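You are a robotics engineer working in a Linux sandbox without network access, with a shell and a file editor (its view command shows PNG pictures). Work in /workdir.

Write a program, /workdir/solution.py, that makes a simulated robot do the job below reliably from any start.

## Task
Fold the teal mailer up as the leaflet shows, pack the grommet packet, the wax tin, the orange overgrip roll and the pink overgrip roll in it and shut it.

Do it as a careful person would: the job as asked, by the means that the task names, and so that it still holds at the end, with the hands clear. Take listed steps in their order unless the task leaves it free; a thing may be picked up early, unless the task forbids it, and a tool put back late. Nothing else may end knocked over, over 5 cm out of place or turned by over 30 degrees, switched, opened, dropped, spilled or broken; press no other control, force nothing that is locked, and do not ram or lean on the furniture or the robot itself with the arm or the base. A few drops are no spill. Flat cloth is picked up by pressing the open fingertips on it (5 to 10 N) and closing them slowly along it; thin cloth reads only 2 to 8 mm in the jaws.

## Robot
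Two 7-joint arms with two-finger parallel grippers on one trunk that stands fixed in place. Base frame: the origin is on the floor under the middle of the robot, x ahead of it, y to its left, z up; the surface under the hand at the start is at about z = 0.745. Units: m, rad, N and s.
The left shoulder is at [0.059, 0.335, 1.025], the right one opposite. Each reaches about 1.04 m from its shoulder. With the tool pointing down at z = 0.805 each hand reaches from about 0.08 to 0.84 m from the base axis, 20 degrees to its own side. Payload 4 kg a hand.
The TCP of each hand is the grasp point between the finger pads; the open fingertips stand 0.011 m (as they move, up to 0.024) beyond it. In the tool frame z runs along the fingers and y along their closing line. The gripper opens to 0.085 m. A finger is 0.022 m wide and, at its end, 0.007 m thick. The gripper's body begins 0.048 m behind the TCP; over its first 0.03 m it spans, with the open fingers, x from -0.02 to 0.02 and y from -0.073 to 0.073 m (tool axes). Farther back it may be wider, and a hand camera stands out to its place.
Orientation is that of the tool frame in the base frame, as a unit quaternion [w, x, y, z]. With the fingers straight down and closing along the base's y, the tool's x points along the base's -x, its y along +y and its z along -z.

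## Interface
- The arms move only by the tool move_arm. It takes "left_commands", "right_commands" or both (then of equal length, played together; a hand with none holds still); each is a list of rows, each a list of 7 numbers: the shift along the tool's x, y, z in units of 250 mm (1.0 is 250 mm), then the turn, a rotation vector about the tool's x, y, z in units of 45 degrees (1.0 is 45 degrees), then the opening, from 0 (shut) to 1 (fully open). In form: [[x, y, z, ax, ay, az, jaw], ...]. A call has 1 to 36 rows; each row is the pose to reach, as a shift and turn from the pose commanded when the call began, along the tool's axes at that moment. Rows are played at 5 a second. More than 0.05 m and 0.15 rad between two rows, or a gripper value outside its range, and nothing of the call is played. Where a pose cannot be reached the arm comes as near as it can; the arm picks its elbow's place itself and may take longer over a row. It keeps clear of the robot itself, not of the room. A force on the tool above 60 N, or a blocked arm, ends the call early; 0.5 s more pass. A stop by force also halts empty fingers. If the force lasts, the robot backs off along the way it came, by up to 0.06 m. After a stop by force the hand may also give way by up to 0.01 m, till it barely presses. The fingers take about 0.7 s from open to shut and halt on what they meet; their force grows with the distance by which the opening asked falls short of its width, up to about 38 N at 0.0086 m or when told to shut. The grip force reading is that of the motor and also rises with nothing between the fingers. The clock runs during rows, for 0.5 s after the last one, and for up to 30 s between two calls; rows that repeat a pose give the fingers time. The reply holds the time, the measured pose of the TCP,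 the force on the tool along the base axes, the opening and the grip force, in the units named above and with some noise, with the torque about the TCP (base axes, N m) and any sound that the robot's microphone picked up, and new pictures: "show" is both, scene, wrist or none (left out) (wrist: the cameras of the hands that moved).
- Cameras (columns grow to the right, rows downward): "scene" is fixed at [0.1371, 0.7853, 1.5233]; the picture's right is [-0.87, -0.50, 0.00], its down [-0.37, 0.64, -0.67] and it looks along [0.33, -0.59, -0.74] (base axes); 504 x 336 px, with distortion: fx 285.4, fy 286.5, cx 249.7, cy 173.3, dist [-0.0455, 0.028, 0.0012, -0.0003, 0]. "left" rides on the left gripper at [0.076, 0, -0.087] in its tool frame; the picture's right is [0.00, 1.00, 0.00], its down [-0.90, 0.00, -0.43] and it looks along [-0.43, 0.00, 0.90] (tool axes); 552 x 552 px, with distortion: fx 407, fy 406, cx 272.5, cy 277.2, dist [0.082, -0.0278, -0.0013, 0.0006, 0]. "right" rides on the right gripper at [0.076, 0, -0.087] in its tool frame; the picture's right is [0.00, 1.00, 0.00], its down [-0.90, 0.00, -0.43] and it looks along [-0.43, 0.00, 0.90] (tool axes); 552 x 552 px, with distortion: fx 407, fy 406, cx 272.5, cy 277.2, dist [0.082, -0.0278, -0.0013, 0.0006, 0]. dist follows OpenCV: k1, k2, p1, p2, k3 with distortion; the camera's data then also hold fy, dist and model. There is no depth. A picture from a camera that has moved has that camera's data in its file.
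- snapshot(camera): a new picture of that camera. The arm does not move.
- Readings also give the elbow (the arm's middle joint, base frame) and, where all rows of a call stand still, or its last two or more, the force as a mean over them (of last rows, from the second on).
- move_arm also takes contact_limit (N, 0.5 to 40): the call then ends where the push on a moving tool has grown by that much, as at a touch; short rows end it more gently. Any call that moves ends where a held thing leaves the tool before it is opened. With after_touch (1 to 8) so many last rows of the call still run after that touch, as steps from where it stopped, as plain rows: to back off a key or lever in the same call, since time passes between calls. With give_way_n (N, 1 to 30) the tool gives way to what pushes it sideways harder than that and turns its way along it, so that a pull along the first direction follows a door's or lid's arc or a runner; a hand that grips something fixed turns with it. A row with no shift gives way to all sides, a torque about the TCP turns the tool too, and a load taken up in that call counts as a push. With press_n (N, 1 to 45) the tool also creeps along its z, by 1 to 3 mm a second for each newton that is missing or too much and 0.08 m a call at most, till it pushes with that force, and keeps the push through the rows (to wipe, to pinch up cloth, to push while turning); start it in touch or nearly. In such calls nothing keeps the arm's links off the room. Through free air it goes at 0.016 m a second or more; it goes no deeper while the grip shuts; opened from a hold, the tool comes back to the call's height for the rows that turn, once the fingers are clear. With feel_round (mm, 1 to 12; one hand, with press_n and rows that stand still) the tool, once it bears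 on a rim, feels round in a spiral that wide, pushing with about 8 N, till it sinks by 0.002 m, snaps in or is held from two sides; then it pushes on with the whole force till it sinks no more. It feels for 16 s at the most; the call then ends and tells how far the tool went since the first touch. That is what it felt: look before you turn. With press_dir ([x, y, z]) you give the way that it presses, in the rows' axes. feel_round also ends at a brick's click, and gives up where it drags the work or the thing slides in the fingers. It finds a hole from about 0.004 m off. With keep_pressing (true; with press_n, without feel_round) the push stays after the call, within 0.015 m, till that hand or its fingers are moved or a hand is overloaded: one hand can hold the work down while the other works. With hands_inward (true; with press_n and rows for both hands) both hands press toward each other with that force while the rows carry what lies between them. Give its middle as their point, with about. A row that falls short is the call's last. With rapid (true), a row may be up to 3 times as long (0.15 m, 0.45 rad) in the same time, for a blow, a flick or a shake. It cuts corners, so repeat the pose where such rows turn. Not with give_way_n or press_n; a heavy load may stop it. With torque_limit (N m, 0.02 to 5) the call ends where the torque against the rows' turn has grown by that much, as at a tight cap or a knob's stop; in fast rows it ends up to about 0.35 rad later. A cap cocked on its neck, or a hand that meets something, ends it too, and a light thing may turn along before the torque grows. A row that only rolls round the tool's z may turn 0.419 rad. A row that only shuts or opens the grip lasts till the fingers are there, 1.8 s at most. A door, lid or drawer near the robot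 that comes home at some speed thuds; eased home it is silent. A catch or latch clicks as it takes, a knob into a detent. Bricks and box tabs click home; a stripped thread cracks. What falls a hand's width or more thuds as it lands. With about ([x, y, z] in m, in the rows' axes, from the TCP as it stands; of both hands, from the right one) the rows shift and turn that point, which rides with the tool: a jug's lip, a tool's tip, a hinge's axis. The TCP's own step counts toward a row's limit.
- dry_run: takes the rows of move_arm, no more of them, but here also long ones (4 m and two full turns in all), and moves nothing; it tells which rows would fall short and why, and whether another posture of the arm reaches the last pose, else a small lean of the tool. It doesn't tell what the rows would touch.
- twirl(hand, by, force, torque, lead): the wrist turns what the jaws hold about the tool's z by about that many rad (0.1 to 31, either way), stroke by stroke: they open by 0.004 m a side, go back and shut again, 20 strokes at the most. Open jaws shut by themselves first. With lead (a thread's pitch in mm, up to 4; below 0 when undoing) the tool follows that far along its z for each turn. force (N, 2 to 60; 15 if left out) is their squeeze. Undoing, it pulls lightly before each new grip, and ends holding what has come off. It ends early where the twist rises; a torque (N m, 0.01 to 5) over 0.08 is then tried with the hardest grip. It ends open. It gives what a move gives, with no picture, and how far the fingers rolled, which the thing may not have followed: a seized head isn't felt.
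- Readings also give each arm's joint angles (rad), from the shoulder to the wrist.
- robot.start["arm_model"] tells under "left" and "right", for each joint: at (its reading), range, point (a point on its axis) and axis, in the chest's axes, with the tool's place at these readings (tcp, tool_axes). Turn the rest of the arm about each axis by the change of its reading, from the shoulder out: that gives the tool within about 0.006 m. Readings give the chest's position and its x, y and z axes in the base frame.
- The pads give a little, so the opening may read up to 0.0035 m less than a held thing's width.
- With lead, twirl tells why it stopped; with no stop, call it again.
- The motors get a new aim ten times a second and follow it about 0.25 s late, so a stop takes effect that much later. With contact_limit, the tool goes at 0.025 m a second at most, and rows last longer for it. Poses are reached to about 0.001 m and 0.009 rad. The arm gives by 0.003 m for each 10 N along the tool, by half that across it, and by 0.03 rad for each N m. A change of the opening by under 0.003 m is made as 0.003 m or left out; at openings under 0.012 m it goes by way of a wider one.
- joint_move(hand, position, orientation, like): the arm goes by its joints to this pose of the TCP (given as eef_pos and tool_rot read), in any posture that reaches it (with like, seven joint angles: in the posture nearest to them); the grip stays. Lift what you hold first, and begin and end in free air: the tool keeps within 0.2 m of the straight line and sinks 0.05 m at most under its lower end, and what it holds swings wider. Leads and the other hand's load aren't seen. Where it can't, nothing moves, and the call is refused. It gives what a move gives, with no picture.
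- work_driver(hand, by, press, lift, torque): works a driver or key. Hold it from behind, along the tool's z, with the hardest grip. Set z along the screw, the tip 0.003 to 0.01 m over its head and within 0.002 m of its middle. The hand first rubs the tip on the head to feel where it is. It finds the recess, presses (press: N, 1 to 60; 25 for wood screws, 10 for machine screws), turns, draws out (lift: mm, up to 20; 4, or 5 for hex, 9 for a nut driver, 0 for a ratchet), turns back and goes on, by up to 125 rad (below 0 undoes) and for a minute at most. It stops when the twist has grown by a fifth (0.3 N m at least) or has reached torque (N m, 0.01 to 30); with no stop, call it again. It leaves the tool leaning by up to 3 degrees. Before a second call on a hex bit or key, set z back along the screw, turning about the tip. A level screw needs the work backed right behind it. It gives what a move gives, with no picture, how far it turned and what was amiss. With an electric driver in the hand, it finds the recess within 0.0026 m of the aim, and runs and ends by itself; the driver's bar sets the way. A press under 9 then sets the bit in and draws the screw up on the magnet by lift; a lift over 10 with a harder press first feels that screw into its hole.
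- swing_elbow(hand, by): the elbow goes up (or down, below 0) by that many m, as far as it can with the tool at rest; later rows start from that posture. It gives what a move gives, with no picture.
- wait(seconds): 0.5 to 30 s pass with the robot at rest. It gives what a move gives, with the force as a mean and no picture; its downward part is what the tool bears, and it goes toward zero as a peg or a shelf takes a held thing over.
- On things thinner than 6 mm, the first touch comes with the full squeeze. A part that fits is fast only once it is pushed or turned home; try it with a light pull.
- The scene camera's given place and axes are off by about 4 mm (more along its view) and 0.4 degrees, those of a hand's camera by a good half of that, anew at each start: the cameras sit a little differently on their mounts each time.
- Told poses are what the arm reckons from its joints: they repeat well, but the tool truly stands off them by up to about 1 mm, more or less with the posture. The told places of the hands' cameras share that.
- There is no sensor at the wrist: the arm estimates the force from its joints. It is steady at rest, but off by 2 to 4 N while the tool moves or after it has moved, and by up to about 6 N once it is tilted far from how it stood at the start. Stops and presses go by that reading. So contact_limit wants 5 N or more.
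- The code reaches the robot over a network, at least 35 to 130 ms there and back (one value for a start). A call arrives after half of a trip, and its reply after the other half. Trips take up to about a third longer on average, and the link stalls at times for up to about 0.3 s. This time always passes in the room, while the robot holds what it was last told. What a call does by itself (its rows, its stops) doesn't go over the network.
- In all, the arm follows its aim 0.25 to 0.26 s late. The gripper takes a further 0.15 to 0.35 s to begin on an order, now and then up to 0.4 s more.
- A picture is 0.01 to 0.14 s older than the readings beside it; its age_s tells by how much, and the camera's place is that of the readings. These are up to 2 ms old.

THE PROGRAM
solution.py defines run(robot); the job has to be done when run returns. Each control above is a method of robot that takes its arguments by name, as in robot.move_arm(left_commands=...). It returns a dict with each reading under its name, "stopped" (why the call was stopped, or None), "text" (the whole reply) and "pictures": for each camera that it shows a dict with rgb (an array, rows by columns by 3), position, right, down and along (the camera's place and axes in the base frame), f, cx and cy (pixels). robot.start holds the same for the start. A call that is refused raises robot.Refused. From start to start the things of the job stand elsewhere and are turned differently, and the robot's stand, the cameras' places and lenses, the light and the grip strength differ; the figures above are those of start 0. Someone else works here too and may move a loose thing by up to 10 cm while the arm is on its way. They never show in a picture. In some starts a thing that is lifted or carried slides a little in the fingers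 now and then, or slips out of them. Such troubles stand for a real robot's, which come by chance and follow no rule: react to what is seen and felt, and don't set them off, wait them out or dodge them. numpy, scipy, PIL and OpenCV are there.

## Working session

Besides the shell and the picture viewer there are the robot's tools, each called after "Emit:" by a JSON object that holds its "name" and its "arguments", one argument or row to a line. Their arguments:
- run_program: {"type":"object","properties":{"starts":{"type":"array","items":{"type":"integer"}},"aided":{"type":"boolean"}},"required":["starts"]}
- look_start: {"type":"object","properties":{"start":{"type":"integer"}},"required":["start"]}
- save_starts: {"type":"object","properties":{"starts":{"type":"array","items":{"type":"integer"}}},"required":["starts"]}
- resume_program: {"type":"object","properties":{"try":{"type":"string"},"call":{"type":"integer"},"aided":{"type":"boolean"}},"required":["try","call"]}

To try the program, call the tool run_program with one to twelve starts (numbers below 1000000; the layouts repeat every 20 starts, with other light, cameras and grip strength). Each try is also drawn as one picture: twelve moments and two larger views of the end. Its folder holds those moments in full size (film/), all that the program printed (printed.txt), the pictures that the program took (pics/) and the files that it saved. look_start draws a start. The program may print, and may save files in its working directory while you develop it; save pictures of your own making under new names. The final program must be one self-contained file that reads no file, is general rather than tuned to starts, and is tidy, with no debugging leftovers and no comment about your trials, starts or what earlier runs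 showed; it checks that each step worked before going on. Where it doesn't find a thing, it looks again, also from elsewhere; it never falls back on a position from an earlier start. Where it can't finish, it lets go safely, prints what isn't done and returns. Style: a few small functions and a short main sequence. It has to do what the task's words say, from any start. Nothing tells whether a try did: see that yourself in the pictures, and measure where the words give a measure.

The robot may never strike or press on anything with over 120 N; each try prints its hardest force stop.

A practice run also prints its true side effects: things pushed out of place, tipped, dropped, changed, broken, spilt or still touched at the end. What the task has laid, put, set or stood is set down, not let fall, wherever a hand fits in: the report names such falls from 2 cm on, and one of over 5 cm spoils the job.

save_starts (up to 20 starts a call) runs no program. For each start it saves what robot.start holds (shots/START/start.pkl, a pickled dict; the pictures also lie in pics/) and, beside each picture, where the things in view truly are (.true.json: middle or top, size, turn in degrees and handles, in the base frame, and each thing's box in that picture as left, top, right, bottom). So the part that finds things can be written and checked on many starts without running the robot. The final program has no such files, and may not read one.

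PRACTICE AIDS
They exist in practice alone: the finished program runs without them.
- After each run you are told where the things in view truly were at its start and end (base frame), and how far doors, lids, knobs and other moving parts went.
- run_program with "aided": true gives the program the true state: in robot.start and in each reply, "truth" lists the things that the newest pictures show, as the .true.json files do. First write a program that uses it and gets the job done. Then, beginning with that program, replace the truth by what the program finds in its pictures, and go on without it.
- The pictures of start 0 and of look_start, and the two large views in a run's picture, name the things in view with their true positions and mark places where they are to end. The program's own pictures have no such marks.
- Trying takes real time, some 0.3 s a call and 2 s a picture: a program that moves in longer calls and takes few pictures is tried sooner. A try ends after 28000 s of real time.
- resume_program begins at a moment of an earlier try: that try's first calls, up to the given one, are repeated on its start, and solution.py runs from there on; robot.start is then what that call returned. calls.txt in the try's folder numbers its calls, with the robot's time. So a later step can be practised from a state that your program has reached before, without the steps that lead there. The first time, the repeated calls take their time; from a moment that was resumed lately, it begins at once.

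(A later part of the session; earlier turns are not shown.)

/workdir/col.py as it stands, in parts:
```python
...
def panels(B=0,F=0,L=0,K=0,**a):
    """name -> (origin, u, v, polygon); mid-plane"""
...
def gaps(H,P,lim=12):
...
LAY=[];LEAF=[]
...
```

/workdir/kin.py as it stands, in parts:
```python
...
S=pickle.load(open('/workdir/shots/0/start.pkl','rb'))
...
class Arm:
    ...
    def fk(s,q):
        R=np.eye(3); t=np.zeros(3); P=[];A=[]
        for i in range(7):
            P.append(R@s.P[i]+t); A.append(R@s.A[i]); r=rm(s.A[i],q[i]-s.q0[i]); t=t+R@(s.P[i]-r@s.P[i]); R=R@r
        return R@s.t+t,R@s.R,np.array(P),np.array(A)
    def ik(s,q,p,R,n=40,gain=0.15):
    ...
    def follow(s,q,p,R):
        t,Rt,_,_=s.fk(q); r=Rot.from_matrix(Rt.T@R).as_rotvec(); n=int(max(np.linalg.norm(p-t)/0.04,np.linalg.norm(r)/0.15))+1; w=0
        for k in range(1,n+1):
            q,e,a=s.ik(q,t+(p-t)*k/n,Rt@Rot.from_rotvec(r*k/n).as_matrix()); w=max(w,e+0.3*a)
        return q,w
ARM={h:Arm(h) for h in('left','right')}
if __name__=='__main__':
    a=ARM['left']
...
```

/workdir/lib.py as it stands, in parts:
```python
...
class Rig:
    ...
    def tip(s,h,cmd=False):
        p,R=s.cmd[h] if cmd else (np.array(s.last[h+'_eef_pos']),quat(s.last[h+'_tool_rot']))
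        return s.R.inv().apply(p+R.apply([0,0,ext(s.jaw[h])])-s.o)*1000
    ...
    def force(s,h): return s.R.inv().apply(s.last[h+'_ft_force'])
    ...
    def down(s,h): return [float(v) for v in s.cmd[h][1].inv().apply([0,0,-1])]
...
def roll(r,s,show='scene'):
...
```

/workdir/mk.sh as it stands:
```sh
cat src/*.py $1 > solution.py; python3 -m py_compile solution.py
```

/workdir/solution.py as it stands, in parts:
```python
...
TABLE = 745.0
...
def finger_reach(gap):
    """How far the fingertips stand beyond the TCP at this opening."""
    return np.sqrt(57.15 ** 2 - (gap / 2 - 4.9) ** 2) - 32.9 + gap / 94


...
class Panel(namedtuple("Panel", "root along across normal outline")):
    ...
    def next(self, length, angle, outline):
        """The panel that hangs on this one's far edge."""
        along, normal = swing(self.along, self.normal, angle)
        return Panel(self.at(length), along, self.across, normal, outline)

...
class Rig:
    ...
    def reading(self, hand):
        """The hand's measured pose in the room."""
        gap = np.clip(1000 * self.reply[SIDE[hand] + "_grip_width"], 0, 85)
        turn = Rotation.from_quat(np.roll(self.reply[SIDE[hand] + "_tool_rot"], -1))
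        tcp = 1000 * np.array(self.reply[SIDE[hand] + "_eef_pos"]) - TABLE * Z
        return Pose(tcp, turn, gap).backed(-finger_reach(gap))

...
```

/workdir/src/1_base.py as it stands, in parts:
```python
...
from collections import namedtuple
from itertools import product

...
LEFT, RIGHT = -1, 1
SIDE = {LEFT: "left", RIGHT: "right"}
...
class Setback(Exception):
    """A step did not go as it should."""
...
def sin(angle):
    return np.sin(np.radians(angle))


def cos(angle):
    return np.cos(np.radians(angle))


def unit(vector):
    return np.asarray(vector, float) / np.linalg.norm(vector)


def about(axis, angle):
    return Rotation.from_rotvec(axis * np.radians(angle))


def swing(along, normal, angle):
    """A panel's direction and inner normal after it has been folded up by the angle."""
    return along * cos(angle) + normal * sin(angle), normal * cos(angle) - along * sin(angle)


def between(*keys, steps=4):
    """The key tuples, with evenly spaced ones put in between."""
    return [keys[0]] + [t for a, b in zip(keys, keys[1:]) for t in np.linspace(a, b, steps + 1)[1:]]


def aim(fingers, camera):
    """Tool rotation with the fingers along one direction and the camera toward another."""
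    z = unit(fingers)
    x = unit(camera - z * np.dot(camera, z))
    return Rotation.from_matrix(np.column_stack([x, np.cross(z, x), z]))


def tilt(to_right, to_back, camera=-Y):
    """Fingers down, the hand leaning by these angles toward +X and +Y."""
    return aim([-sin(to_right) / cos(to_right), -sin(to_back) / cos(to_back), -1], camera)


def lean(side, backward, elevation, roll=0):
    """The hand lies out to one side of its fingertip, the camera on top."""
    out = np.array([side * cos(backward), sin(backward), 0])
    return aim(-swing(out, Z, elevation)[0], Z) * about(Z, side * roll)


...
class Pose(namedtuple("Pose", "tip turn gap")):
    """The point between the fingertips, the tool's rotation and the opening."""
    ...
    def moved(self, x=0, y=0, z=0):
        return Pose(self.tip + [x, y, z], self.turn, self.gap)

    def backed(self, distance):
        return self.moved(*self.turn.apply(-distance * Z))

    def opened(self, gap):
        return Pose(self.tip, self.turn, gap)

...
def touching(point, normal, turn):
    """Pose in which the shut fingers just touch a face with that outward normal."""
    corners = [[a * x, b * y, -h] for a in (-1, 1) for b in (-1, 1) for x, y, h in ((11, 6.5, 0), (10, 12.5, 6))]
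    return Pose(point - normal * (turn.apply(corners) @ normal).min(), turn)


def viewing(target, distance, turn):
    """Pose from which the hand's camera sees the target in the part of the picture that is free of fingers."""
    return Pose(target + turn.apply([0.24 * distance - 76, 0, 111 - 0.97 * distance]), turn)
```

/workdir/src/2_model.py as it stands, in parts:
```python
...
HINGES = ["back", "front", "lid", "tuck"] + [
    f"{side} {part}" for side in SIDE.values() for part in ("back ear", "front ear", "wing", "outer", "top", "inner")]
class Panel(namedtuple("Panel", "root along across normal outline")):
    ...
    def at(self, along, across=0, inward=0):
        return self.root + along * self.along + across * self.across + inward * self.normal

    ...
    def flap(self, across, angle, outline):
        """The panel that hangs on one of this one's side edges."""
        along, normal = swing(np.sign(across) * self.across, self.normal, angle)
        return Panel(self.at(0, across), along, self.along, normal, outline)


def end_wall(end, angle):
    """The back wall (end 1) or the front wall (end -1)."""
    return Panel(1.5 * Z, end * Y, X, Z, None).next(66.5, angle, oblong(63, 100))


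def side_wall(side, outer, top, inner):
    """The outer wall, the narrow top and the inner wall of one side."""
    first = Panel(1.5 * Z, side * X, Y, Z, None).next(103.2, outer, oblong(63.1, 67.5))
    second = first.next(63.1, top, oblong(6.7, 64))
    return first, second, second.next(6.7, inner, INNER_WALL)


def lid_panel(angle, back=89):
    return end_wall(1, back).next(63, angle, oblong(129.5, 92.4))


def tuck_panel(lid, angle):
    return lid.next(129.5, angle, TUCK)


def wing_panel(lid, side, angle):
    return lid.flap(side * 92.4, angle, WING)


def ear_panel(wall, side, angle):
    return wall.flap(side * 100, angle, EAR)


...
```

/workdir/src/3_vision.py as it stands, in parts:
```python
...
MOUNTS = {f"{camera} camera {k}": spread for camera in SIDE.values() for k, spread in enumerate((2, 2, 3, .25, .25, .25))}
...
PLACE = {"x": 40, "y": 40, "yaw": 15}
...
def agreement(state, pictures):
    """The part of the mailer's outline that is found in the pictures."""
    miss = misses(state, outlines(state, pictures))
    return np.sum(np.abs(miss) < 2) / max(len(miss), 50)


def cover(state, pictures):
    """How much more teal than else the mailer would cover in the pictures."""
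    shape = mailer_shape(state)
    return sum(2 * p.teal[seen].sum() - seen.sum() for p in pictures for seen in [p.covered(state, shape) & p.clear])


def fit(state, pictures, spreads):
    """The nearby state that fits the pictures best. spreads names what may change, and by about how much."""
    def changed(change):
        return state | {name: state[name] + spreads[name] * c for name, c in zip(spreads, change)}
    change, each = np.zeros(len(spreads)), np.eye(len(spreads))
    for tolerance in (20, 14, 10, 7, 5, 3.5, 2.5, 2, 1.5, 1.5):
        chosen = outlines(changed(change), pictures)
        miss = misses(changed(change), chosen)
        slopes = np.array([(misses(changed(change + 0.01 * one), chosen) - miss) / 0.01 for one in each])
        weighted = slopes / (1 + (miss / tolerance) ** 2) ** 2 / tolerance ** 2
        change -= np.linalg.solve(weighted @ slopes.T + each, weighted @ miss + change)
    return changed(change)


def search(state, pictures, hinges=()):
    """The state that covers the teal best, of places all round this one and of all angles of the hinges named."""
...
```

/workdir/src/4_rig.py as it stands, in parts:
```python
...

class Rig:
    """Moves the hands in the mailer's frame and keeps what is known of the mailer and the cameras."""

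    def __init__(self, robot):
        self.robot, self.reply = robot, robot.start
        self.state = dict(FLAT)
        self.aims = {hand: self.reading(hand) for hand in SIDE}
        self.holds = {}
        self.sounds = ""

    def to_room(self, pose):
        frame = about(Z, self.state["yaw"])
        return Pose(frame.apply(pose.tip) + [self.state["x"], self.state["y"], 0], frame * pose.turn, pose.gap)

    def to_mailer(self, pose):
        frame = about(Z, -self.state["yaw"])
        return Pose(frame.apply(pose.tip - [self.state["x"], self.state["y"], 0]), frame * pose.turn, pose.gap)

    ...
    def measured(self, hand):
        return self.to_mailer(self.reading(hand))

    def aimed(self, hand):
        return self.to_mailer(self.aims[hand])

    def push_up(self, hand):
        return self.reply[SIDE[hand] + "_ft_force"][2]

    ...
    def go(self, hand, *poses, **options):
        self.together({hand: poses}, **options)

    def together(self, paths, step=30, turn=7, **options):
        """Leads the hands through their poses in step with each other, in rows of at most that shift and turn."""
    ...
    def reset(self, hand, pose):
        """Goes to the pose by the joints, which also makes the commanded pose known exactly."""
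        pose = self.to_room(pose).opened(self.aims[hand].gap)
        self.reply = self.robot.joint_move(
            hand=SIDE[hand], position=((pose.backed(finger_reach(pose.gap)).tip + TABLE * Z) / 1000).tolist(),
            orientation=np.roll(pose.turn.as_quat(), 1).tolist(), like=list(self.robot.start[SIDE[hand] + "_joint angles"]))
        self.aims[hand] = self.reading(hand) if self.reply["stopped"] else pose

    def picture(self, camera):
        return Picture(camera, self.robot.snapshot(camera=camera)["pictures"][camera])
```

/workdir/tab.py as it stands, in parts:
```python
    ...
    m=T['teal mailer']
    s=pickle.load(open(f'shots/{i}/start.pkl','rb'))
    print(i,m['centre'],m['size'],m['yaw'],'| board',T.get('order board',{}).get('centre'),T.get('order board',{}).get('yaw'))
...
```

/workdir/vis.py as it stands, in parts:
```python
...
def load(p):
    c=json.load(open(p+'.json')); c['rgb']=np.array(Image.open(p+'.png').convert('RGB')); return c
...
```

```bash
cd /workdir && python3 - <<'EOF'
s=open('src/3_vision.py').read()
s=s.replace("weighted = slopes / (1 + (miss / tolerance) ** 2) ** 2 / tolerance ** 2","weighted = slopes / (1 + (miss / tolerance) ** 2) ** 2 / (3 * tolerance) ** 2")
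open('src/3_vision.py','w').write(s)
s=open('src/4_rig.py').read()
s=s.replace('like=list(self.robot.start[SIDE[hand] + "_joint angles"]))','like=POSTURE)')
s=s.replace('class Rig:','POSTURE = [-0.1, 0.3, -0.6, 1.5, 0.2, 1.4, 2.2]\n\n\nclass Rig:')
s=s.replace('        self.holds = {}\n        self.sounds','        self.expected = {}\n        self.holds = {}\n        self.sounds')
s=s.rstrip()+'''


# ---------------------------------------------------------------- moves that many steps share

DOWN = tilt(0, 0)
HOME = {LEFT: viewing([0, 20, 50], 410, tilt(-26, -12, 0.4 * X - Y)), RIGHT: viewing([0, 20, 50], 410, tilt(26, -12))}


def travel(rig, paths):
    rig.together(paths, step=45, turn=8)


def pictures_from(rig, poses):
    """Brings the hands to rest at these poses and returns their cameras' pictures."""
    travel(rig, {hand: [pose] for hand, pose in poses.items()})
    for hand, pose in poses.items():
        rig.reset(hand, pose)
    return [rig.picture(SIDE[hand]) for hand in poses]


def survey(rig):
    """Finds the flat blank and, from its outline in several views, how the cameras sit on their mounts."""
    views = [{hand: viewing([0, 70, 0], 460, tilt(27 * hand, -6, -hand * X)) for hand in SIDE},
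             {hand: viewing([0, 20, 0], 480, tilt(20 * hand, 0, 0.3 * X - Y)) for hand in SIDE}, HOME]
    for hand in (RIGHT, LEFT):
        rig.reset(hand, views[0][hand])
    for _ in range(3):
        pictures = []
        for poses in views:
            pictures += pictures_from(rig, poses)
            if poses is views[0] or agreement(rig.state, pictures) < 0.3:
                rig.state = fit(search(rig.state, pictures), pictures, PLACE)
        rig.state = fit(rig.state, pictures, PLACE | MOUNTS)
        if min(agreement(rig.state, [picture]) for picture in pictures) > 0.75:
            return
    raise Setback("the flat mailer is not to be seen")


def look(rig):
    """Measures the mailer's place and angles from the home poses, starting from what the last step should have done."""
    spreads = PLACE | dict.fromkeys(HINGES, 1.5) | dict.fromkeys(set(rig.expected) & set(HINGES), 10)
    guesses = [rig.state | rig.expected, rig.state]
    rig.state, hinges, rig.expected = guesses[0], [name for name in HINGES if name in rig.expected], {}
    for _ in range(3):
        pictures = pictures_from(rig, HOME)
        fits = [fit(guess, pictures, spreads) for guess in guesses]
        if max(agreement(state, pictures) for state in fits) < 0.8:
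            fits += [fit(search(guess, pictures, hinges), pictures, spreads) for guess in guesses]
        best = max(fits, key=lambda state: agreement(state, pictures))
        shift = np.hypot(best["x"] - rig.state["x"], best["y"] - rig.state["y"])
        rig.state, guesses = best, [best]
        if agreement(best, pictures) > 0.6 and shift < 60:
            return
    raise Setback("the mailer is not to be seen as it should be")


def check_place(rig):
    """A last look before touching the mailer, in case it has been moved."""
    pictures = [rig.picture(camera) for camera in ("scene", *SIDE.values())]
    found = search(rig.state, pictures)
    teal = sum(picture.teal.sum() for picture in pictures)
    if (np.hypot(found["x"] - rig.state["x"], found["y"] - rig.state["y"]) > 15
            and cover(found, pictures) - cover(rig.state, pictures) > 0.04 * teal):
        rig.expected = {name: found[name] for name in PLACE}
        raise Setback("the mailer has been moved")


def hold(rig, hand, pose, force, slant=0.25):
    """Holds the mailer down: the shut fingers are aimed as far into it as gives the force."""
    rig.go(hand, pose.moved(z=12), pose.moved(z=7), pose.moved(z=2))
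    free, way, depth = rig.push_up(hand), unit(-slant * pose.turn.apply(Z) * [1, 1, 0] - Z), 9
    rig.holds[hand] = pose
    for _ in range(3):
        rig.go(hand, *[pose.moved(*depth * way)] * 2, step=3)
        felt = rig.push_up(hand) - free
        if felt > 0.88 * force or depth >= 34:
            break
        depth = min(34, depth * min(2.5, force / max(felt, 1)))
    if felt < force / 2:
        raise Setback("the holding hand met nothing")


def release(rig, hand):
    pose = rig.holds.pop(hand, rig.aimed(hand))
    rig.go(hand, pose, pose.moved(z=10), step=8)
    travel(rig, {hand: [pose.backed(50).moved(z=50)]})


def on_floor(side, x=33, y=-5, backward=0, elevation=62):
    """Where a hand holds the mailer's floor, leaning out to its own side."""
    return touching(np.array([side * x, y, 3]), Z, lean(side, backward, elevation))


def above(pose):
    return [pose.backed(70).moved(z=70), pose.moved(z=35)]


def pinch(rig, paths):
    """Leads the open fingers along the paths and shuts them on the card."""
    rig.together(paths, step=15)
    rig.together({hand: [path[-1].opened(0)] * 2 for hand, path in paths.items()})
    if not all(0.6 < rig.measured(hand).gap < 14 for hand in paths):
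        raise Setback("the fingers missed the card")


def back_off(rig):
    """Lets go of whatever is touched and draws both hands back."""
    for hand in SIDE:
        pose = rig.measured(hand)
        if pose.tip[2] < 260:
            pose = pose.opened(pose.gap if hand in rig.holds else min(85, pose.gap + 14))
            for goal in (pose, pose.backed(70), pose.backed(90).moved(z=60)):
                with suppress(Setback):
                    rig.go(hand, goal, goal, step=15)
    rig.holds = {}


'''
open('src/4_rig.py','w').write(s)
s=open('src/1_base.py').read()
s=s.replace('from itertools','from contextlib import suppress\nfrom itertools')
open('src/1_base.py','w').write(s)
EOF
cat > src/5_fold.py <<'EOF'
# ---------------------------------------------------------------- folding

def lift_flap(rig, hand, held, edge, outward, turn, radius, give):
    """Creases a flap that lies flat and gets a fingertip under it, while the other hand holds the mailer.

    The fingertip is pressed against the flap's edge till the arm gives by so much, and lifts the edge by friction.
    Returns the function that gives the fingertip's poses on the flap's arc.
    """
    beside = Pose(np.array(edge) + 16.5 * outward, turn)
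    travel(rig, {hand: above(beside), -hand: above(held)})
    check_place(rig)
    hold(rig, -hand, held, 42)
    rig.go(hand, beside.moved(z=5))
    rig.go(hand, beside.moved(z=-3), step=2)
    pose, push = beside.moved(*-outward).moved(z=rig.measured(hand).tip[2] - 0.3), give + 4
    rig.go(hand, pose)
    for _ in range(4):
        pose = pose.moved(*-push * outward)
        rig.go(hand, pose, step=3)
        push = give - (rig.measured(hand).tip - pose.tip) @ outward
        if push < 0.8:
            break

    def arc(angle, farther=0, lower=0):
        spoke = swing(outward, Z, angle)[0] * (radius + farther)
        return Pose(pose.tip * [1, 1, 0] - radius * outward + spoke - lower * Z, turn)
    rig.go(hand, *map(arc, range(2, 47, 2)))
    rig.go(hand, arc(46, 10), arc(25, 18, 8), arc(13, 18, 9), step=8)
    return arc


def lift_wing(rig):
    """Stands the lid's left wing up, as a handle."""
    rig.expected = {"left wing": 37}
    held = on_floor(RIGHT, 25, 200, -20, 58)
    arc = lift_flap(rig, LEFT, held, [-145.5, 210, 0], -X, tilt(0, 0, X), 48, 5.5)
    rig.go(LEFT, *(arc(angle, 4, 10) for angle in range(18, 79, 5)))
    rig.go(LEFT, arc(50, 14, 0), arc(50, 14, 0).moved(-20, 0, 60), step=15)
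    release(rig, RIGHT)


def wing_handle(back, wing, out=23, gap=0, lid=0):
    """The left hand's grip on the left wing, from the side."""
    panel = wing_panel(lid_panel(lid, back), LEFT, wing)
    return Pose(panel.at(out, 50), aim(-panel.along, panel.across), gap)


def fold_back(rig):
    """Swings the lid forward by its wing, which creases the back wall."""
    rig.expected = {"back": 62, "lid": 0, "left wing": 5}
    start, held = rig.state["back"], on_floor(RIGHT, -20, -10, -25, 58)

    def swung(back, **options):
        return wing_handle(back, np.interp(back, [20, 45, 70, 90, 115, 140], [45, 42, 32, 22, 0, -22]), **options)
    wing = rig.state["left wing"] + 6
    waiting = wing_handle(start, wing, 80, 38)
    travel(rig, {LEFT: [waiting.moved(z=90), waiting], RIGHT: above(held)})
    check_place(rig)
    hold(rig, RIGHT, held, 40)
    pinch(rig, {LEFT: [wing_handle(start, wing, gap=38)]})
    rig.go(LEFT, *map(swung, np.linspace(start, 95, 20)))
    release(rig, RIGHT)
    travel(rig, {RIGHT: [HOME[RIGHT].moved(80, -60, -60)]})
    rig.go(LEFT, *map(swung, [*range(100, 146, 5), *range(140, 69, -5)]))
    rig.go(LEFT, *[swung(70, gap=34)] * 3, swung(70, out=85, gap=34))


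def drag(rig, place):
    """Slides the mailer to that place, by the left wall once it stands and by the wing before that."""
    rig.expected = dict(zip(PLACE, place))
    if rig.state["left inner"] > 45:
        grip = Pose([-100, 0, 37], DOWN)
    else:
        grip = wing_handle(rig.state["back"], rig.state["left wing"], lid=rig.state["lid"])
    travel(rig, {LEFT: [grip.backed(70).moved(z=50).opened(36), grip.backed(60).opened(36)]})
    check_place(rig)
    pinch(rig, {LEFT: [grip.opened(36)]})
    start = rig.to_room(grip.moved(z=1.5))
    rig.state = rig.state | rig.expected
    start, end = rig.to_mailer(start), grip.moved(z=1.5)
    rig.together({LEFT: [start, end, grip], RIGHT: [rig.aimed(RIGHT), HOME[RIGHT], HOME[RIGHT]]}, step=15, turn=3)
    rig.go(LEFT, *[grip.opened(36)] * 3, grip.backed(65).opened(36))


def fold_front(rig):
    """Creases the front wall."""
    rig.expected = {"front": 71}

    def pushing(angle, clear=0):
        wall = end_wall(-1, angle)
        return touching(wall.at(50, 30, -1.5 - clear), -wall.normal, tilt(min(20, (angle - 80) / 1.5), 0))
    arc = lift_flap(rig, RIGHT, on_floor(LEFT, -15, 20, 0, 55), [30, -128.5, 0], -Y, DOWN, 61.5, 9)
    rig.go(RIGHT, *(arc(angle, 5.5, 10) for angle in range(18, 79, 5)))
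    rig.go(RIGHT, *map(pushing, [*range(85, 151, 5), *range(140, 79, -10)]), pushing(70, 5), pushing(65, 20))
    travel(rig, {RIGHT: [pushing(65, 20).moved(60, 0, 90)]})
    release(rig, LEFT)


def pushing_ear(side, end, wall, angle, clear=0):
    ear = ear_panel(end_wall(end, wall), side, angle)
    point = ear.at(np.interp(angle, [0, 90], [44, 48]), np.interp(angle, [0, 45, 100], [33, 30, 20]), -1.5 - clear)
    return touching(point, -ear.normal, lean(side, end * np.interp(angle, [0, 40, 150], [10, 5, -30]),
                                             np.interp(angle, [0, 150], [40, 52]), end * np.interp(angle, [0, 60], [-20, 0])))


def fold_ears(rig, side):
    """Creases the two ears of one side inward."""
    rig.expected = {f"{SIDE[side]} back ear": 69, f"{SIDE[side]} front ear": 69, "back": rig.state["back"] - 2,
                    "front": rig.state["front"] - 2}
    held = on_floor(-side)
    for end, wall in ((1, "back"), (-1, "front")):
        pushing = partial(pushing_ear, side, end, rig.state[wall])
        first = pushing(0, 12)
        approach = [Pose([side * 195, 0.8 * first.tip[1], 100], first.turn), first.moved(side * 40, end * 8, 15)]
        if -side not in rig.holds:
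            travel(rig, {side: approach, -side: above(held)})
            check_place(rig)
            hold(rig, -side, held, 42)
        else:
            travel(rig, {side: approach})
        rig.go(side, first, *map(pushing, [*range(0, 139, 6), *range(125, 64, -10)]))
        rig.go(side, pushing(55, 10), pushing(55, 10).moved(side * 20, 0, 60))
    travel(rig, {side: [HOME[side]]})
    release(rig, -side)


def on_ridge(side, y=0, z=66):
    return Pose([side * 97, y, z], DOWN)


def deepen_ears(rig, side):
    """With the walls upright, bends both ears of the open side farther in at once."""
    rig.expected = {f"{SIDE[side]} back ear": 80, f"{SIDE[side]} front ear": 80}
    turn = tilt(side * 18, -4, -side * X)

    def pushing(angle, clear=0):
        return Pose([side * (110 + 50 * cos(angle) + 1.5 * sin(angle) + clear), 0, 38], turn,
                    np.interp(angle, [66, 90, 120, 150], [32, 22, 22, 56]))
    travel(rig, {side: [pushing(60, 10).moved(0, 0, 90), pushing(60, 10).moved(5, 0, 35)], -side: above(on_ridge(-side))})
    check_place(rig)
    hold(rig, -side, on_ridge(-side), 26, 0)
    rig.go(side, pushing(60, 10), *map(pushing, [*range(66, 151, 6), *range(150, 77, -12)]), pushing(70, 8))
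    travel(rig, {side: [pushing(70, 8).moved(side * 15, 0, 70)]})
    release(rig, -side)


def stand_side(rig, side):
    """Creases one side's outer wall, so that it stands half up."""
    rig.expected = {f"{SIDE[side]} {part}": angle for part, angle in (("outer", 43), ("top", 3), ("inner", 16))}
    turn = tilt(0, 0, -side * X)

    def pushing(outer, inner):
        wall, low = side_wall(side, outer, 0.4 * min(inner, 30), inner - 0.4 * min(inner, 30))[2], outer + inner < 100
        return Pose(wall.at(61.5 if low else 51.5, 0, -1.5) + [side * 8, 0, -10 * low], turn)
    lift_flap(rig, side, on_floor(-side), [side * 234.5, 0, 0], side * X, turn, 65, 6.5)
    bends = (2, 13), (10, 22), (18, 28), (34, 36), (48, 42), (60, 48), (70, 52), (80, 56)
    rig.go(side, *(pushing(*bend) for bend in bends), step=6)
    rig.go(side, pushing(70, 50), pushing(52, 38), pushing(40, 22), Pose([side * 240, 0, 90], turn), step=12)
    release(rig, -side)


def pressing_ears(side, back, front, part, lower):
    """Open fingers on the tips of one side's ears, which tip the end walls that part of the way to upright."""
    def tips(part):
        return [ear_panel(end_wall(end, angle + (91 - angle) * min(part, 1)), side, 70).at(53, 49.5)
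                for end, angle in ((1, back), (-1, front))]
    return Pose(np.mean(tips(part), axis=0) - lower * Z, tilt(side * 5, 0, -side * X), np.subtract(*tips(part + 0.06))[1] - 13)


def rolling(side, outer, top, inner, spot, elevation=None, gap=None, clear=0, lower=0):
    """Open fingers astride a side: the upper one on the inner wall, that far from its crease, the lower on the outer."""
    first, _, wall = side_wall(side, outer, top, inner)
    point = wall.at(spot, 0, -1.5)
    if elevation is None:
        span = point - first.at(30, 0, -1.5)
        elevation, gap = np.degrees(np.arctan2(-side * span[0], span[2])), np.linalg.norm(span) - 1
    back, up = swing(side * X, Z, elevation)
    point = point - wall.normal * (clear + max(0, 6.5 * up @ wall.normal, (12.5 * up + 6 * back) @ wall.normal))
    return Pose(point - up * gap / 2 - lower * Z, aim(-back, -Y), gap)


def raise_side(rig, side):
    """Pushes the outer wall upright, while the other hand holds the mailer and keeps the end walls upright."""
    keys = between((0, 43, 3, 16, 28, 20, 1), (.25, 62, 4, 19, 29, 28, 1.5), (.6, 80, 5, 21, 30, 36, 2.5),
                   (1, 89, 8, 24, 32, 46, 4), steps=5)
    path = [rolling(side, *key[1:4], 14, *key[4:6]) for key in keys]
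    first = rolling(side, 43, 3, 16, 14, 28, 20, clear=12)
    approach = [first.moved(side * 65, 0, 70), first.moved(side * 40, 0, 22)]
    if rig.state[SIDE[-side] + " inner"] > 45:
        travel(rig, {side: approach, -side: above(on_floor(-side))})
        check_place(rig)
        hold(rig, -side, on_floor(-side), 42)
        rig.go(side, first, *path, step=6, turn=3)
    else:
        pressing = partial(pressing_ears, -side, rig.state["back"], rig.state["front"])
        travel(rig, {side: approach, -side: [pressing(0, -70), pressing(0, -30)]})
        check_place(rig)
        rig.together({side: [first], -side: [pressing(0, -10)]}, step=15)
        rig.together({side: path, -side: [pressing(key[0], key[6]) for key in keys]}, step=6, turn=3)
        rig.go(-side, pressing(1, 18), step=3)
        rig.holds[-side] = pressing(1, 0)


def roll_side(rig, side):
    """Rolls one side's inner wall over the ears and down, and presses its tabs into the slots."""
    rig.expected = {"back": 90, "front": 90} | {f"{SIDE[side]} {part}": 90 for part in
                                                 ("outer", "top", "inner", "back ear", "front ear")}
    raise_side(rig, side)
    creasing = between((89, 8, 24, 0), (91, 20, 35, 1), (91, 50, 42, 4), (91, 80, 42, 8), (91, 100, 22, 16))
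    rig.go(side, *(rolling(side, *key[:3], 14, 32, 46, lower=key[3]) for key in creasing[1:]), step=4, turn=3)
    rig.go(side, rolling(side, 90, 90, 30, 14, 32, 46), rolling(side, 88, 60, 22, 14, 32, 46, clear=3),
           rolling(side, 87, 60, 20, 38, clear=4), step=6, turn=3)
    bends = between((87, 60, 20), (89, 70, 35), (90, 80, 55), (90, 76, 72))
    rig.go(side, *(rolling(side, *key, 38) for key in bends[1:]), step=6, turn=3)
    rig.sounds = ""
    with suppress(Setback):
        rig.go(side, *(Pose([side * (104.7 - max(gap, 9.4) / 2), 0, 36 - gap / 9], DOWN, gap) for gap in (26, 22, 18, 14, 0, 0)))
    rig.go(side, *[on_ridge(side, z=36).moved(side * 3).opened(40)] * 3, on_ridge(side, z=88).opened(40))
    for y in (0, -35, 30):
        rig.go(side, *[on_ridge(side, y, 86)] * 2, on_ridge(side, y, 74))
        rig.go(side, on_ridge(side, y, 52), step=3)
        rig.go(side, on_ridge(side, y, 86), step=12)
        if rig.sounds.count("click") >= 2:
            break
    travel(rig, {side: [on_ridge(side, -20, 150).moved(side * 60)]})
    release(rig, -side)


EOF
cat > src/7_close.py <<'EOF'
# ---------------------------------------------------------------- shutting

def wing_grip(side, lid, angle, along=87, gap=0):
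    """A wing taken from above, the fingers along the lid."""
    wing = wing_panel(lid_panel(lid), side, angle)
    return Pose(wing.at(35, along), aim(-wing.across, -wing.along), gap)


def tuck_grip(lid, angle, x=62, gap=0):
    """The tuck flap taken from its right end."""
    tuck = tuck_panel(lid_panel(lid), angle)
    return Pose(tuck.at(38, x), aim(-X, -tuck.along), gap)


def leave_wing(rig, side, lid):
    clear = wing_grip(side, lid, 89, 120, 15)
    rig.go(side, wing_grip(side, lid, 89), *[wing_grip(side, lid, 89, gap=15)] * 3)
    rig.go(side, clear, Pose(clear.moved(side * 80, 0, 20).tip, wing_grip(side, lid - 15, 89).turn, 15), step=15)


def hold_left_wall(rig):
    held = touching(np.array([-108, 40, 64.5]), Z, tilt(-15, 8, X))
    travel(rig, {LEFT: [Pose([-185, 10, 160], tilt(-15, -5, X + Y)), held.moved(-15, 0, 52), held.moved(z=17)]})
    hold(rig, LEFT, held, 30, 0)


def fold_lid(rig):
    """Folds both wings in, brings them inside the side walls with the lid, and creases the lid and the tuck flap."""
    rig.expected = {"lid": 40, "tuck": 44, "left wing": 87, "right wing": 87}
    lid, tuck = rig.state["lid"], rig.state["tuck"]
    wings = {side: rig.state[name + " wing"] for side, name in SIDE.items()}
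    waiting = {side: wing_grip(side, lid, wings[side], 140, 34) for side in SIDE}
    travel(rig, {side: [Pose([side * 170, -20, 225], DOWN, 34), waiting[side].moved(side * 25, -45, 12), waiting[side]]
                 for side in SIDE})
    check_place(rig)
    pinch(rig, {side: [wing_grip(side, lid, wings[side], gap=34)] for side in SIDE})
    rig.together({side: [wing_grip(side, *key) for key in between((lid, wings[side]), (lid, 95), steps=19)[1:]
                         + between((lid, 95), (27, 95), (42, 91), steps=7)[1:]] for side in SIDE})
    leave_wing(rig, RIGHT, 42)
    travel(rig, {RIGHT: [Pose([200, -60, 190], lean(RIGHT, 0, 50), 42), tuck_grip(42, tuck, 130, 42)]})
    pinch(rig, {RIGHT: [tuck_grip(42, tuck, gap=42)]})
    leave_wing(rig, LEFT, 42)
    hold_left_wall(rig)
    rig.go(RIGHT, *(tuck_grip(*key) for key in between((41, tuck), (72, 4), (42, 8), (44, 90), (40, 46), steps=11)[1:]))
    rig.go(RIGHT, *[tuck_grip(40, 46, gap=21)] * 3, tuck_grip(40, 46, 125, 21), step=15)
    travel(rig, {RIGHT: [Pose([190, -70, 220], lean(RIGHT, 0, 50))]})
    release(rig, LEFT)


def astride(lid, tuck, slope=None, gap=None, clear=0, on_lid=False):
    """Open fingers astride the lid's front edge, one on the tuck flap and one on the lid."""
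    front, back = tuck_panel(lid_panel(lid), tuck).at(35, 0, -1.5 - clear), lid_panel(lid).at(80, 0, -1.5)
    if slope is None:
        slope, gap = np.degrees(np.arctan2(*(back - front)[:0:-1])), np.linalg.norm(back - front)
    line, up = swing(Y, Z, slope)
    middle = back - line * gap / 2 if on_lid else front + line * gap / 2
    return Pose(middle + 3 * up, about(X, slope) * tilt(17, 0, -X), gap)


def shut_lid(rig):
    """Leads the tuck flap in behind the front wall and presses the lid down."""
    rig.expected = {"lid": 90, "tuck": 90, "left wing": 89, "right wing": 89}
    lid, tuck = min(rig.state["lid"], 44) - 1, rig.state["tuck"]
    first = astride(lid, tuck, -3, 75, clear=12)
    travel(rig, {RIGHT: [Pose([150, -70, 230], tilt(35, -5, 0.6 * Y - X), 42), first.moved(30, -10, 35)]})
    check_place(rig)
    hold_left_wall(rig)
    path = [astride(*key) for key in between((lid, tuck, -3, 75), (lid + 5, 72, 0, 70), (lid + 11, 96, 3, 60))]
    path += [astride(*key) for key in between((lid + 11, 96), (56, 111), (65, 111), (72, 109))[1:]]
    path += [astride(angle, 100, slope, gap, on_lid=True)
             for angle, slope, gap in between((72, 22, 55), (74, 18, 66), (82, 8, 70), (87, 3, 70))[1:]]
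    rig.go(RIGHT, first, *path, step=6)
    pressing = touching(lid_panel(90).at(108, 10, -1.5), Z, tilt(17, -5, -X))
    rig.go(RIGHT, path[-1].moved(z=45), *[pressing.moved(z=45)] * 3, pressing.moved(z=22))
    rig.go(RIGHT, pressing.moved(z=-8), step=3)
    rig.go(RIGHT, pressing.moved(z=15), pressing.moved(60, -20, 120), step=15)
    release(rig, LEFT)


EOF
cat > src/6_pack.py <<'EOF'
EOF
cat > src/8_main.py <<'EOF'
# ---------------------------------------------------------------- the job

FOLDING_PLACE, PACKING_PLACE, SHUTTING_PLACE = (450, 320, -82), (440, 240, -82), (540, 165, -87)


def achieve(rig, step, *arguments, **least):
    """Does a step till the mailer is seen to have at least the angles named."""
    def done():
        return all(rig.state[name.replace("_", " ")] >= angle for name, angle in least.items())
    for _ in range(4):
        if done():
            return
        try:
            step(rig, *arguments)
        except Setback as setback:
            print(f"Trying again: {setback}.")
            back_off(rig)
        look(rig)
    if not done():
        raise Setback(f"{step.__name__.replace('_', ' ')} did not work")


def bring(rig, place):
    for _ in range(4):
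        if np.all(np.abs(np.subtract([rig.state[name] for name in PLACE], place)) < [15, 15, 6]):
            return
        try:
            drag(rig, place)
        except Setback as setback:
            print(f"Trying again: {setback}.")
            back_off(rig)
        look(rig)
    raise Setback("the mailer would not slide")


def fold(rig):
    survey(rig)
    achieve(rig, lift_wing, left_wing=28)
    achieve(rig, fold_back, back=48)
    bring(rig, FOLDING_PLACE)
    achieve(rig, fold_front, front=58)
    achieve(rig, fold_ears, RIGHT, right_back_ear=55, right_front_ear=55)
    achieve(rig, fold_ears, LEFT, left_back_ear=55, left_front_ear=55)
    achieve(rig, stand_side, LEFT, left_outer=30)
    achieve(rig, roll_side, LEFT, left_outer=84, left_inner=75)
    achieve(rig, deepen_ears, RIGHT, right_back_ear=74, right_front_ear=74)
    achieve(rig, stand_side, RIGHT, right_outer=30)
    achieve(rig, roll_side, RIGHT, right_outer=84, right_inner=75)


def pack(rig):
    bring(rig, PACKING_PLACE)


def shut(rig):
    bring(rig, SHUTTING_PLACE)
    achieve(rig, fold_lid, lid=30, tuck=32)
    achieve(rig, shut_lid, lid=86)


def run(robot):
    rig, jobs = Rig(robot), [fold, pack, shut]
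    try:
        while jobs:
            jobs[0](rig)
            jobs.pop(0)
    except (Setback, robot.Refused) as setback:
        back_off(rig)
        print(f"Not done: {', '.join(job.__name__ for job in jobs)} ({setback}).")
EOF
sed -i 's/^from itertools import product/from functools import partial\nfrom itertools import product/' src/1_base.py
sh mk.sh
```

```text
(no output)
```

```bash
cd /workdir && cat > fake.py <<'EOF'
import sys,pickle,inspect,numpy as np
import solution as S
from solution import *
import col
from kin import ARM
np.set_printoptions(precision=2,suppress=True,linewidth=200)
STEPN={'survey','look','lift_wing','fold_back','drag','fold_front','fold_ears','stand_side','roll_side','deepen_ears','fold_lid','shut_lid','pack_thing','pick','put','find'}
class Fake:
    Refused=KeyError
    def __init__(s,i,collide):
        s.start=pickle.load(open(f'shots/{i}/start.pkl','rb')); s.r=dict(s.start,text='',stopped=None); s.collide=collide
        s.q={h:np.array(s.start[h+'_joint angles']) for h in ARM}; s.cmd={h:(np.array(s.start[h+'_eef_pos']),Rotation.from_quat(np.roll(s.start[h+'_tool_rot'],-1)),1.) for h in ARM}
        s.rec={}; s.calls=0; s.rows=0
    def name(s):
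        st=inspect.stack(0); n=[f for f in st if f.function in STEPN][0]; side=n.frame.f_locals.get('side','')
        return n.function+(str(side) if n.function not in('fold_lid',) else '')+(str(n.frame.f_locals.get('place','')) if n.function=='drag' else ''),any(f.function=='travel' for f in st),n.lineno
    def note(s,k,key,v,line):
        d=s.rec.setdefault(k,{})
        if key not in d or v<d[key][0]: d[key]=(v,line)
    def move_arm(s,left_commands=None,right_commands=None,**k):
        C={h:c for h,c in(('left',left_commands),('right',right_commands)) if c}; nm,free,line=s.name(); base=dict(s.cmd); s.calls+=1
        for i in range(len(next(iter(C.values())))):
            s.rows+=1
            for h,c in C.items():
                p0,R0,_=base[h]; r=np.array(c[i]); p=p0+R0.apply(r[:3]*.25); R=R0*Rotation.from_rotvec(r[3:6]*np.pi/4)
                assert np.linalg.norm(p-s.cmd[h][0])<0.05 and (s.cmd[h][1].inv()*R).magnitude()<0.15,(nm,line)
                s.cmd[h]=(p,R,r[6]); a=ARM[h]; s.q[h],e,an=a.ik(s.q[h],p,R.as_matrix())
                s.note(nm,h[0]+'err',-1000*(e+.3*an),line); m=np.minimum(s.q[h]-a.lim[:,0],a.lim[:,1]-s.q[h])
                for j in(3,5,6): s.note(nm,h[0]+'j%d'%(j+1),m[j],line)
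                P=a.fk(s.q[h])[2]; s.note(nm,'maxy',-P[:,1].max(),line)
            if s.collide and (i%2==0 or i==len(c)-1):
                H={}
                for h,hand in(('left',LEFT),('right',RIGHT)):
                    p,R,j=s.cmd[h]; q=s.rig.to_mailer(Pose(1000*p-TABLE*Z,R,85*j).backed(-finger_reach(85*j))); H[h]=col.hand(q.tip,q.turn,round(j*10)/10)
                if np.linalg.norm(s.cmd['left'][0]-s.cmd['right'][0])<.35: s.note(nm,'hands',col.between(H['left'],H['right'])[0],line)
                if free:
                    st=s.rig.state|(s.rig.expected if s.touched==nm else {}); kw=dict(B=st['back'],F=st['front'],L=st['lid'],K=st['tuck'])
                    for n in('left','right'): kw|={n[0]+a:st[n+' '+b] for a,b in dict(be='back ear',fe='front ear',W='wing',O='outer',T='top',I='inner').items()}
                    for h in C:
                        for g,a,b in col.gaps(H[h],col.panels(**kw),lim=8)[:1]: s.note(nm,'gap %s %s-%s'%(h[0],a,b),g,line)
        if not free: s.touched=nm if nm!=s.checked or True else None
        return s.reply()
    touched=None; checked=None
    def reply(s):
        for h in ARM:
            p,R,j=s.cmd[h]; s.r[h+'_eef_pos']=p; s.r[h+'_tool_rot']=np.roll(R.as_quat(),1); s.r[h+'_grip_width']=max(j*.085,.002)
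        s.r['heard']='click click'
        return dict(s.r)
    def joint_move(s,hand,position,orientation,like):
        R=Rotation.from_quat(np.roll(orientation,-1)); s.cmd[hand]=(np.array(position),R,s.cmd[hand][2]); s.q[hand],w=ARM[hand].follow(np.array(like),np.array(position),R.as_matrix())
        s.note(s.name()[0],hand[0]+'err',-1000*w,0); s.touched=None; return s.reply()
def main(i,collide):
    f=Fake(i,collide); x,y,yaw=col.LAY[i]
    init=Rig.__init__
    def new(self,robot): init0(self,robot); robot.rig=self
    Rig.__init__=new
    S.search=lambda st,*a:st|dict(x=1000*x,y=1000*y,yaw=yaw)
    S.run(f); return f
init0=Rig.__init__
S.fit=lambda st,*a:st; S.agreement=lambda *a:1; S.check_place=lambda rig:None; Rig.picture=lambda *a:None
Rig.push_up=lambda s,h:1.5*max(0,(s.holds[h].tip[2] if h in s.holds else -99)-s.aimed(h).tip[2])
def measured(s,h):
    p=s.aimed(h); fr=inspect.currentframe().f_back
    if fr.f_code.co_name=='lift_flap':
        L=fr.f_locals; return Pose(np.array(L['edge'])+11*L['outward'],p.turn)
    return p.opened(max(p.gap,2))
Rig.measured=measured
if __name__=='__main__':
    collide=sys.argv[1]=='c'; only=sys.argv[2]
    if only=='early':
        d0=S.bring
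        def stop(rig,p): d0(rig,p); raise Setback('early')
        S.bring=stop
    for i in map(int,sys.argv[3:]):
        f=main(i,collide); print('layout',i,col.LAY[i],f.calls,'calls',f.rows,'rows')
        for k,d in f.rec.items():
            o=['%s %.2f@%d'%(n,v,l) for n,(v,l) in d.items() if (n.endswith('err') and v<-1) or (n[1]=='j' and v<.2) or (n=='hands' and v<45) or n.startswith('gap') or (n=='maxy' and v<-.72)]
            if o: print('  ',k,', '.join(o))
EOF
time python3 fake.py c all 11
```

```text
layout 11 (0.457, 0.202, -92.0) 208 calls 1852 rows
   survey lj7 0.08@455
   lift_wing hands 23.96@579
   look maxy -0.83@470
   fold_back maxy -0.75@607
   drag(450, 320, -82) maxy -0.84@624
   fold_front hands 15.59@636
   fold_ears-1 maxy -0.78@658
   roll_side-1 lj6 0.14@750, lj7 0.00@750, maxy -0.86@750, gap r link-rW 7.45@768
   stand_side1 gap l link-lW 6.62@701, gap l link-L 8.00@697
   roll_side1 hands 23.23@759, gap l link-lW 6.62@768, gap l link-L 8.00@750
   drag(540, 165, -87) lj7 0.14@617
   fold_lid lj4 0.02@812, lj7 0.14@803, gap l pad-lW 2.98@813
   shut_lid hands 28.07@842, gap l pad-lW 2.98@837
real	0m29.358s
user	0m29.055s
sys	0m0.206s
```

```bash
cd /workdir && time python3 fake.py k early $(seq 0 19) | grep -v -e '^Not' | sed 's/,\? maxy [-0-9.@]*//' | grep -v -e '^   [a-z_]*$' -e ')$'; sed -n '455p;579p;750p;812p' solution.py
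```

```text
layout 0 (0.356, 0.292, -71.0) 39 calls 329 rows
   survey lj7 0.00@455
layout 1 (0.409, 0.299, -81.0) 39 calls 322 rows
   survey lj7 0.02@455
layout 2 (0.363, 0.178, -99.0) 39 calls 329 rows
   survey lj7 0.01@455
layout 3 (0.358, 0.216, -75.0) 39 calls 329 rows
   survey lj7 0.05@455
   fold_back lj4 0.12@603, lj7 0.03@603
   drag(450, 320, -82) lj7 0.02@617
layout 4 (0.362, 0.25, -81.0) 39 calls 326 rows
   survey lj7 0.01@455
layout 5 (0.362, 0.158, -78.0) 39 calls 332 rows
   survey lj7 0.02@455
   look lj4 0.16@470
   fold_back lerr -2.19@603, lj4 0.05@603, lj7 0.00@603
   drag(450, 320, -82) lj7 0.00@617
layout 6 (0.414, 0.23, -68.0) 39 calls 327 rows
   survey lj7 0.03@455
   lift_wing lj7 0.19@578
   fold_back lerr -1.20@603, lj4 0.14@603, lj6 0.00@603, lj7 0.00@603
   drag(450, 320, -82) lj7 0.00@617
layout 7 (0.459, 0.258, -84.0) 39 calls 323 rows
   survey lj7 0.06@455
layout 8 (0.361, 0.313, -85.0) 39 calls 325 rows
   survey lj7 0.03@455
layout 9 (0.361, 0.22, -90.0) 39 calls 327 rows
   survey lj7 0.01@455
layout 10 (0.416, 0.162, -86.0) 39 calls 330 rows
   survey lj7 0.00@455
   lift_wing lj7 0.15@578
   look lj7 0.07@470
   fold_back lj7 0.00@603
   drag(450, 320, -82) lj7 0.04@617
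layout 11 (0.457, 0.202, -92.0) 39 calls 327 rows
   survey lj7 0.08@455
layout 12 (0.365, 0.259, -80.0) 39 calls 327 rows
   survey lj7 0.00@455
layout 13 (0.365, 0.25, -101.0) 39 calls 325 rows
   survey lj7 0.05@455
layout 14 (0.359, 0.202, -91.0) 39 calls 328 rows
   survey lj7 0.02@455
layout 15 (0.361, 0.266, -93.0) 39 calls 326 rows
   survey lj7 0.01@455
layout 16 (0.357, 0.196, -90.0) 39 calls 328 rows
   survey lj7 0.00@455
   lift_wing lj7 0.19@578
   fold_back lj7 0.20@599
   drag(450, 320, -82) lj7 0.09@617
layout 17 (0.366, 0.119, -108.0) 39 calls 334 rows
   survey lj7 0.04@455
layout 18 (0.457, 0.237, -79.0) 39 calls 325 rows
   survey lj7 0.01@455
   lift_wing lj7 0.00@578
   look lj7 0.00@470
   fold_back lj7 0.06@599
   drag(450, 320, -82) lj7 0.07@617
layout 19 (0.457, 0.238, -96.0) 39 calls 325 rows
   survey lj7 0.13@455
   drag(450, 320, -82) lj6 0.19@617
            pictures += pictures_from(rig, poses)
    rig.go(LEFT, *(arc(angle, 4, 10) for angle in range(18, 79, 5)))
    raise_side(rig, side)
    leave_wing(rig, LEFT, 42)
real	0m15.826s
user	0m15.842s
sys	0m0.100s
```

```bash
cd /workdir && sed -i 's/tilt(20 \* hand, 0, 0.3 \* X - Y)/tilt(10 * hand, 0, -hand * X - Y)/; s/tilt(-26, -12, 0.4 \* X - Y)/tilt(-26, -12, 0.6 * X - Y)/' src/4_rig.py && sh mk.sh && for p in "450, 320, -72" "450, 300, -75" "470, 310, -90" "430, 310, -65"; do sed -i "s/SHUTTING_PLACE = ([^)]*)/SHUTTING_PLACE = ($p)/" solution.py; echo "== $p"; python3 fake.py k all 11; done; grep -i -h reach runs/043_start7/*.txt | head -5 | cut -c1-400
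```

```text
== 450, 320, -72
layout 11 (0.457, 0.202, -92.0) 208 calls 1845 rows
   survey lj7 0.03@455
   look maxy -0.83@470
   fold_back maxy -0.75@607
   drag(450, 320, -82) maxy -0.84@624
   fold_ears-1 maxy -0.78@658
   roll_side-1 lj6 0.15@750, lj7 0.00@750, maxy -0.86@750
   drag(540, 165, -87) lj7 0.01@617
   fold_lid lj4 0.02@812
== 450, 300, -75
layout 11 (0.457, 0.202, -92.0) 208 calls 1844 rows
   survey lj7 0.03@455
   look lj7 0.01@470, maxy -0.81@470
   fold_back maxy -0.75@607
   drag(450, 300, -75) maxy -0.82@624
   fold_front lj7 0.02@634
   fold_ears1 lj7 0.00@658
   fold_ears-1 lj7 0.08@658, maxy -0.77@658
   stand_side-1 lj7 0.12@697
   roll_side-1 lj7 0.10@750, maxy -0.82@750
   deepen_ears1 lj7 0.07@681
   stand_side1 lj7 0.08@697
   roll_side1 lj7 0.00@750
   drag(440, 240, -82) lj7 0.08@617
   drag(540, 165, -87) lj7 0.01@617
   fold_lid lj4 0.02@812
== 470, 310, -90
layout 11 (0.457, 0.202, -92.0) 208 calls 1843 rows
   survey lj7 0.03@455
   look lj6 0.07@470, maxy -0.82@470
   fold_back maxy -0.75@607
   drag(470, 310, -90) lj6 0.05@624, maxy -0.82@624
   fold_front rj4 0.10@636
   fold_ears-1 maxy -0.76@658
   roll_side-1 lerr -18.33@750, lj6 0.00@750, lj7 0.00@750, maxy -0.84@750
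   deepen_ears1 lj7 0.18@681
   drag(440, 240, -82) lj7 0.18@617
   drag(540, 165, -87) lj7 0.01@617
   fold_lid lj4 0.02@812
== 430, 310, -65
layout 11 (0.457, 0.202, -92.0) 208 calls 1847 rows
   survey lj7 0.03@455
   look lj7 0.00@470, maxy -0.81@470, rj7 0.09@470
   fold_back maxy -0.75@607
   drag(430, 310, -65) maxy -0.81@624
   fold_front lj7 0.17@634
   fold_ears1 lj7 0.18@658, rerr -31.79@658, rj4 0.00@658, rj6 0.18@663, rj7 0.05@665
   fold_ears-1 lj4 0.12@663, lj7 0.00@658, maxy -0.77@658
   stand_side-1 lj7 0.17@697
   roll_side-1 lj7 0.12@750, maxy -0.80@750
   deepen_ears1 lj7 0.02@681
   stand_side1 lj7 0.16@697
   roll_side1 lj7 0.19@750, rj7 0.18@750
   drag(440, 240, -82) lj7 0.00@617
   drag(540, 165, -87) lj7 0.01@617
   fold_lid lj4 0.02@812
    raise Setback(self.reply["stopped"] or "a pose was out of reach")
<run_path>.Setback: a pose was out of reach
```

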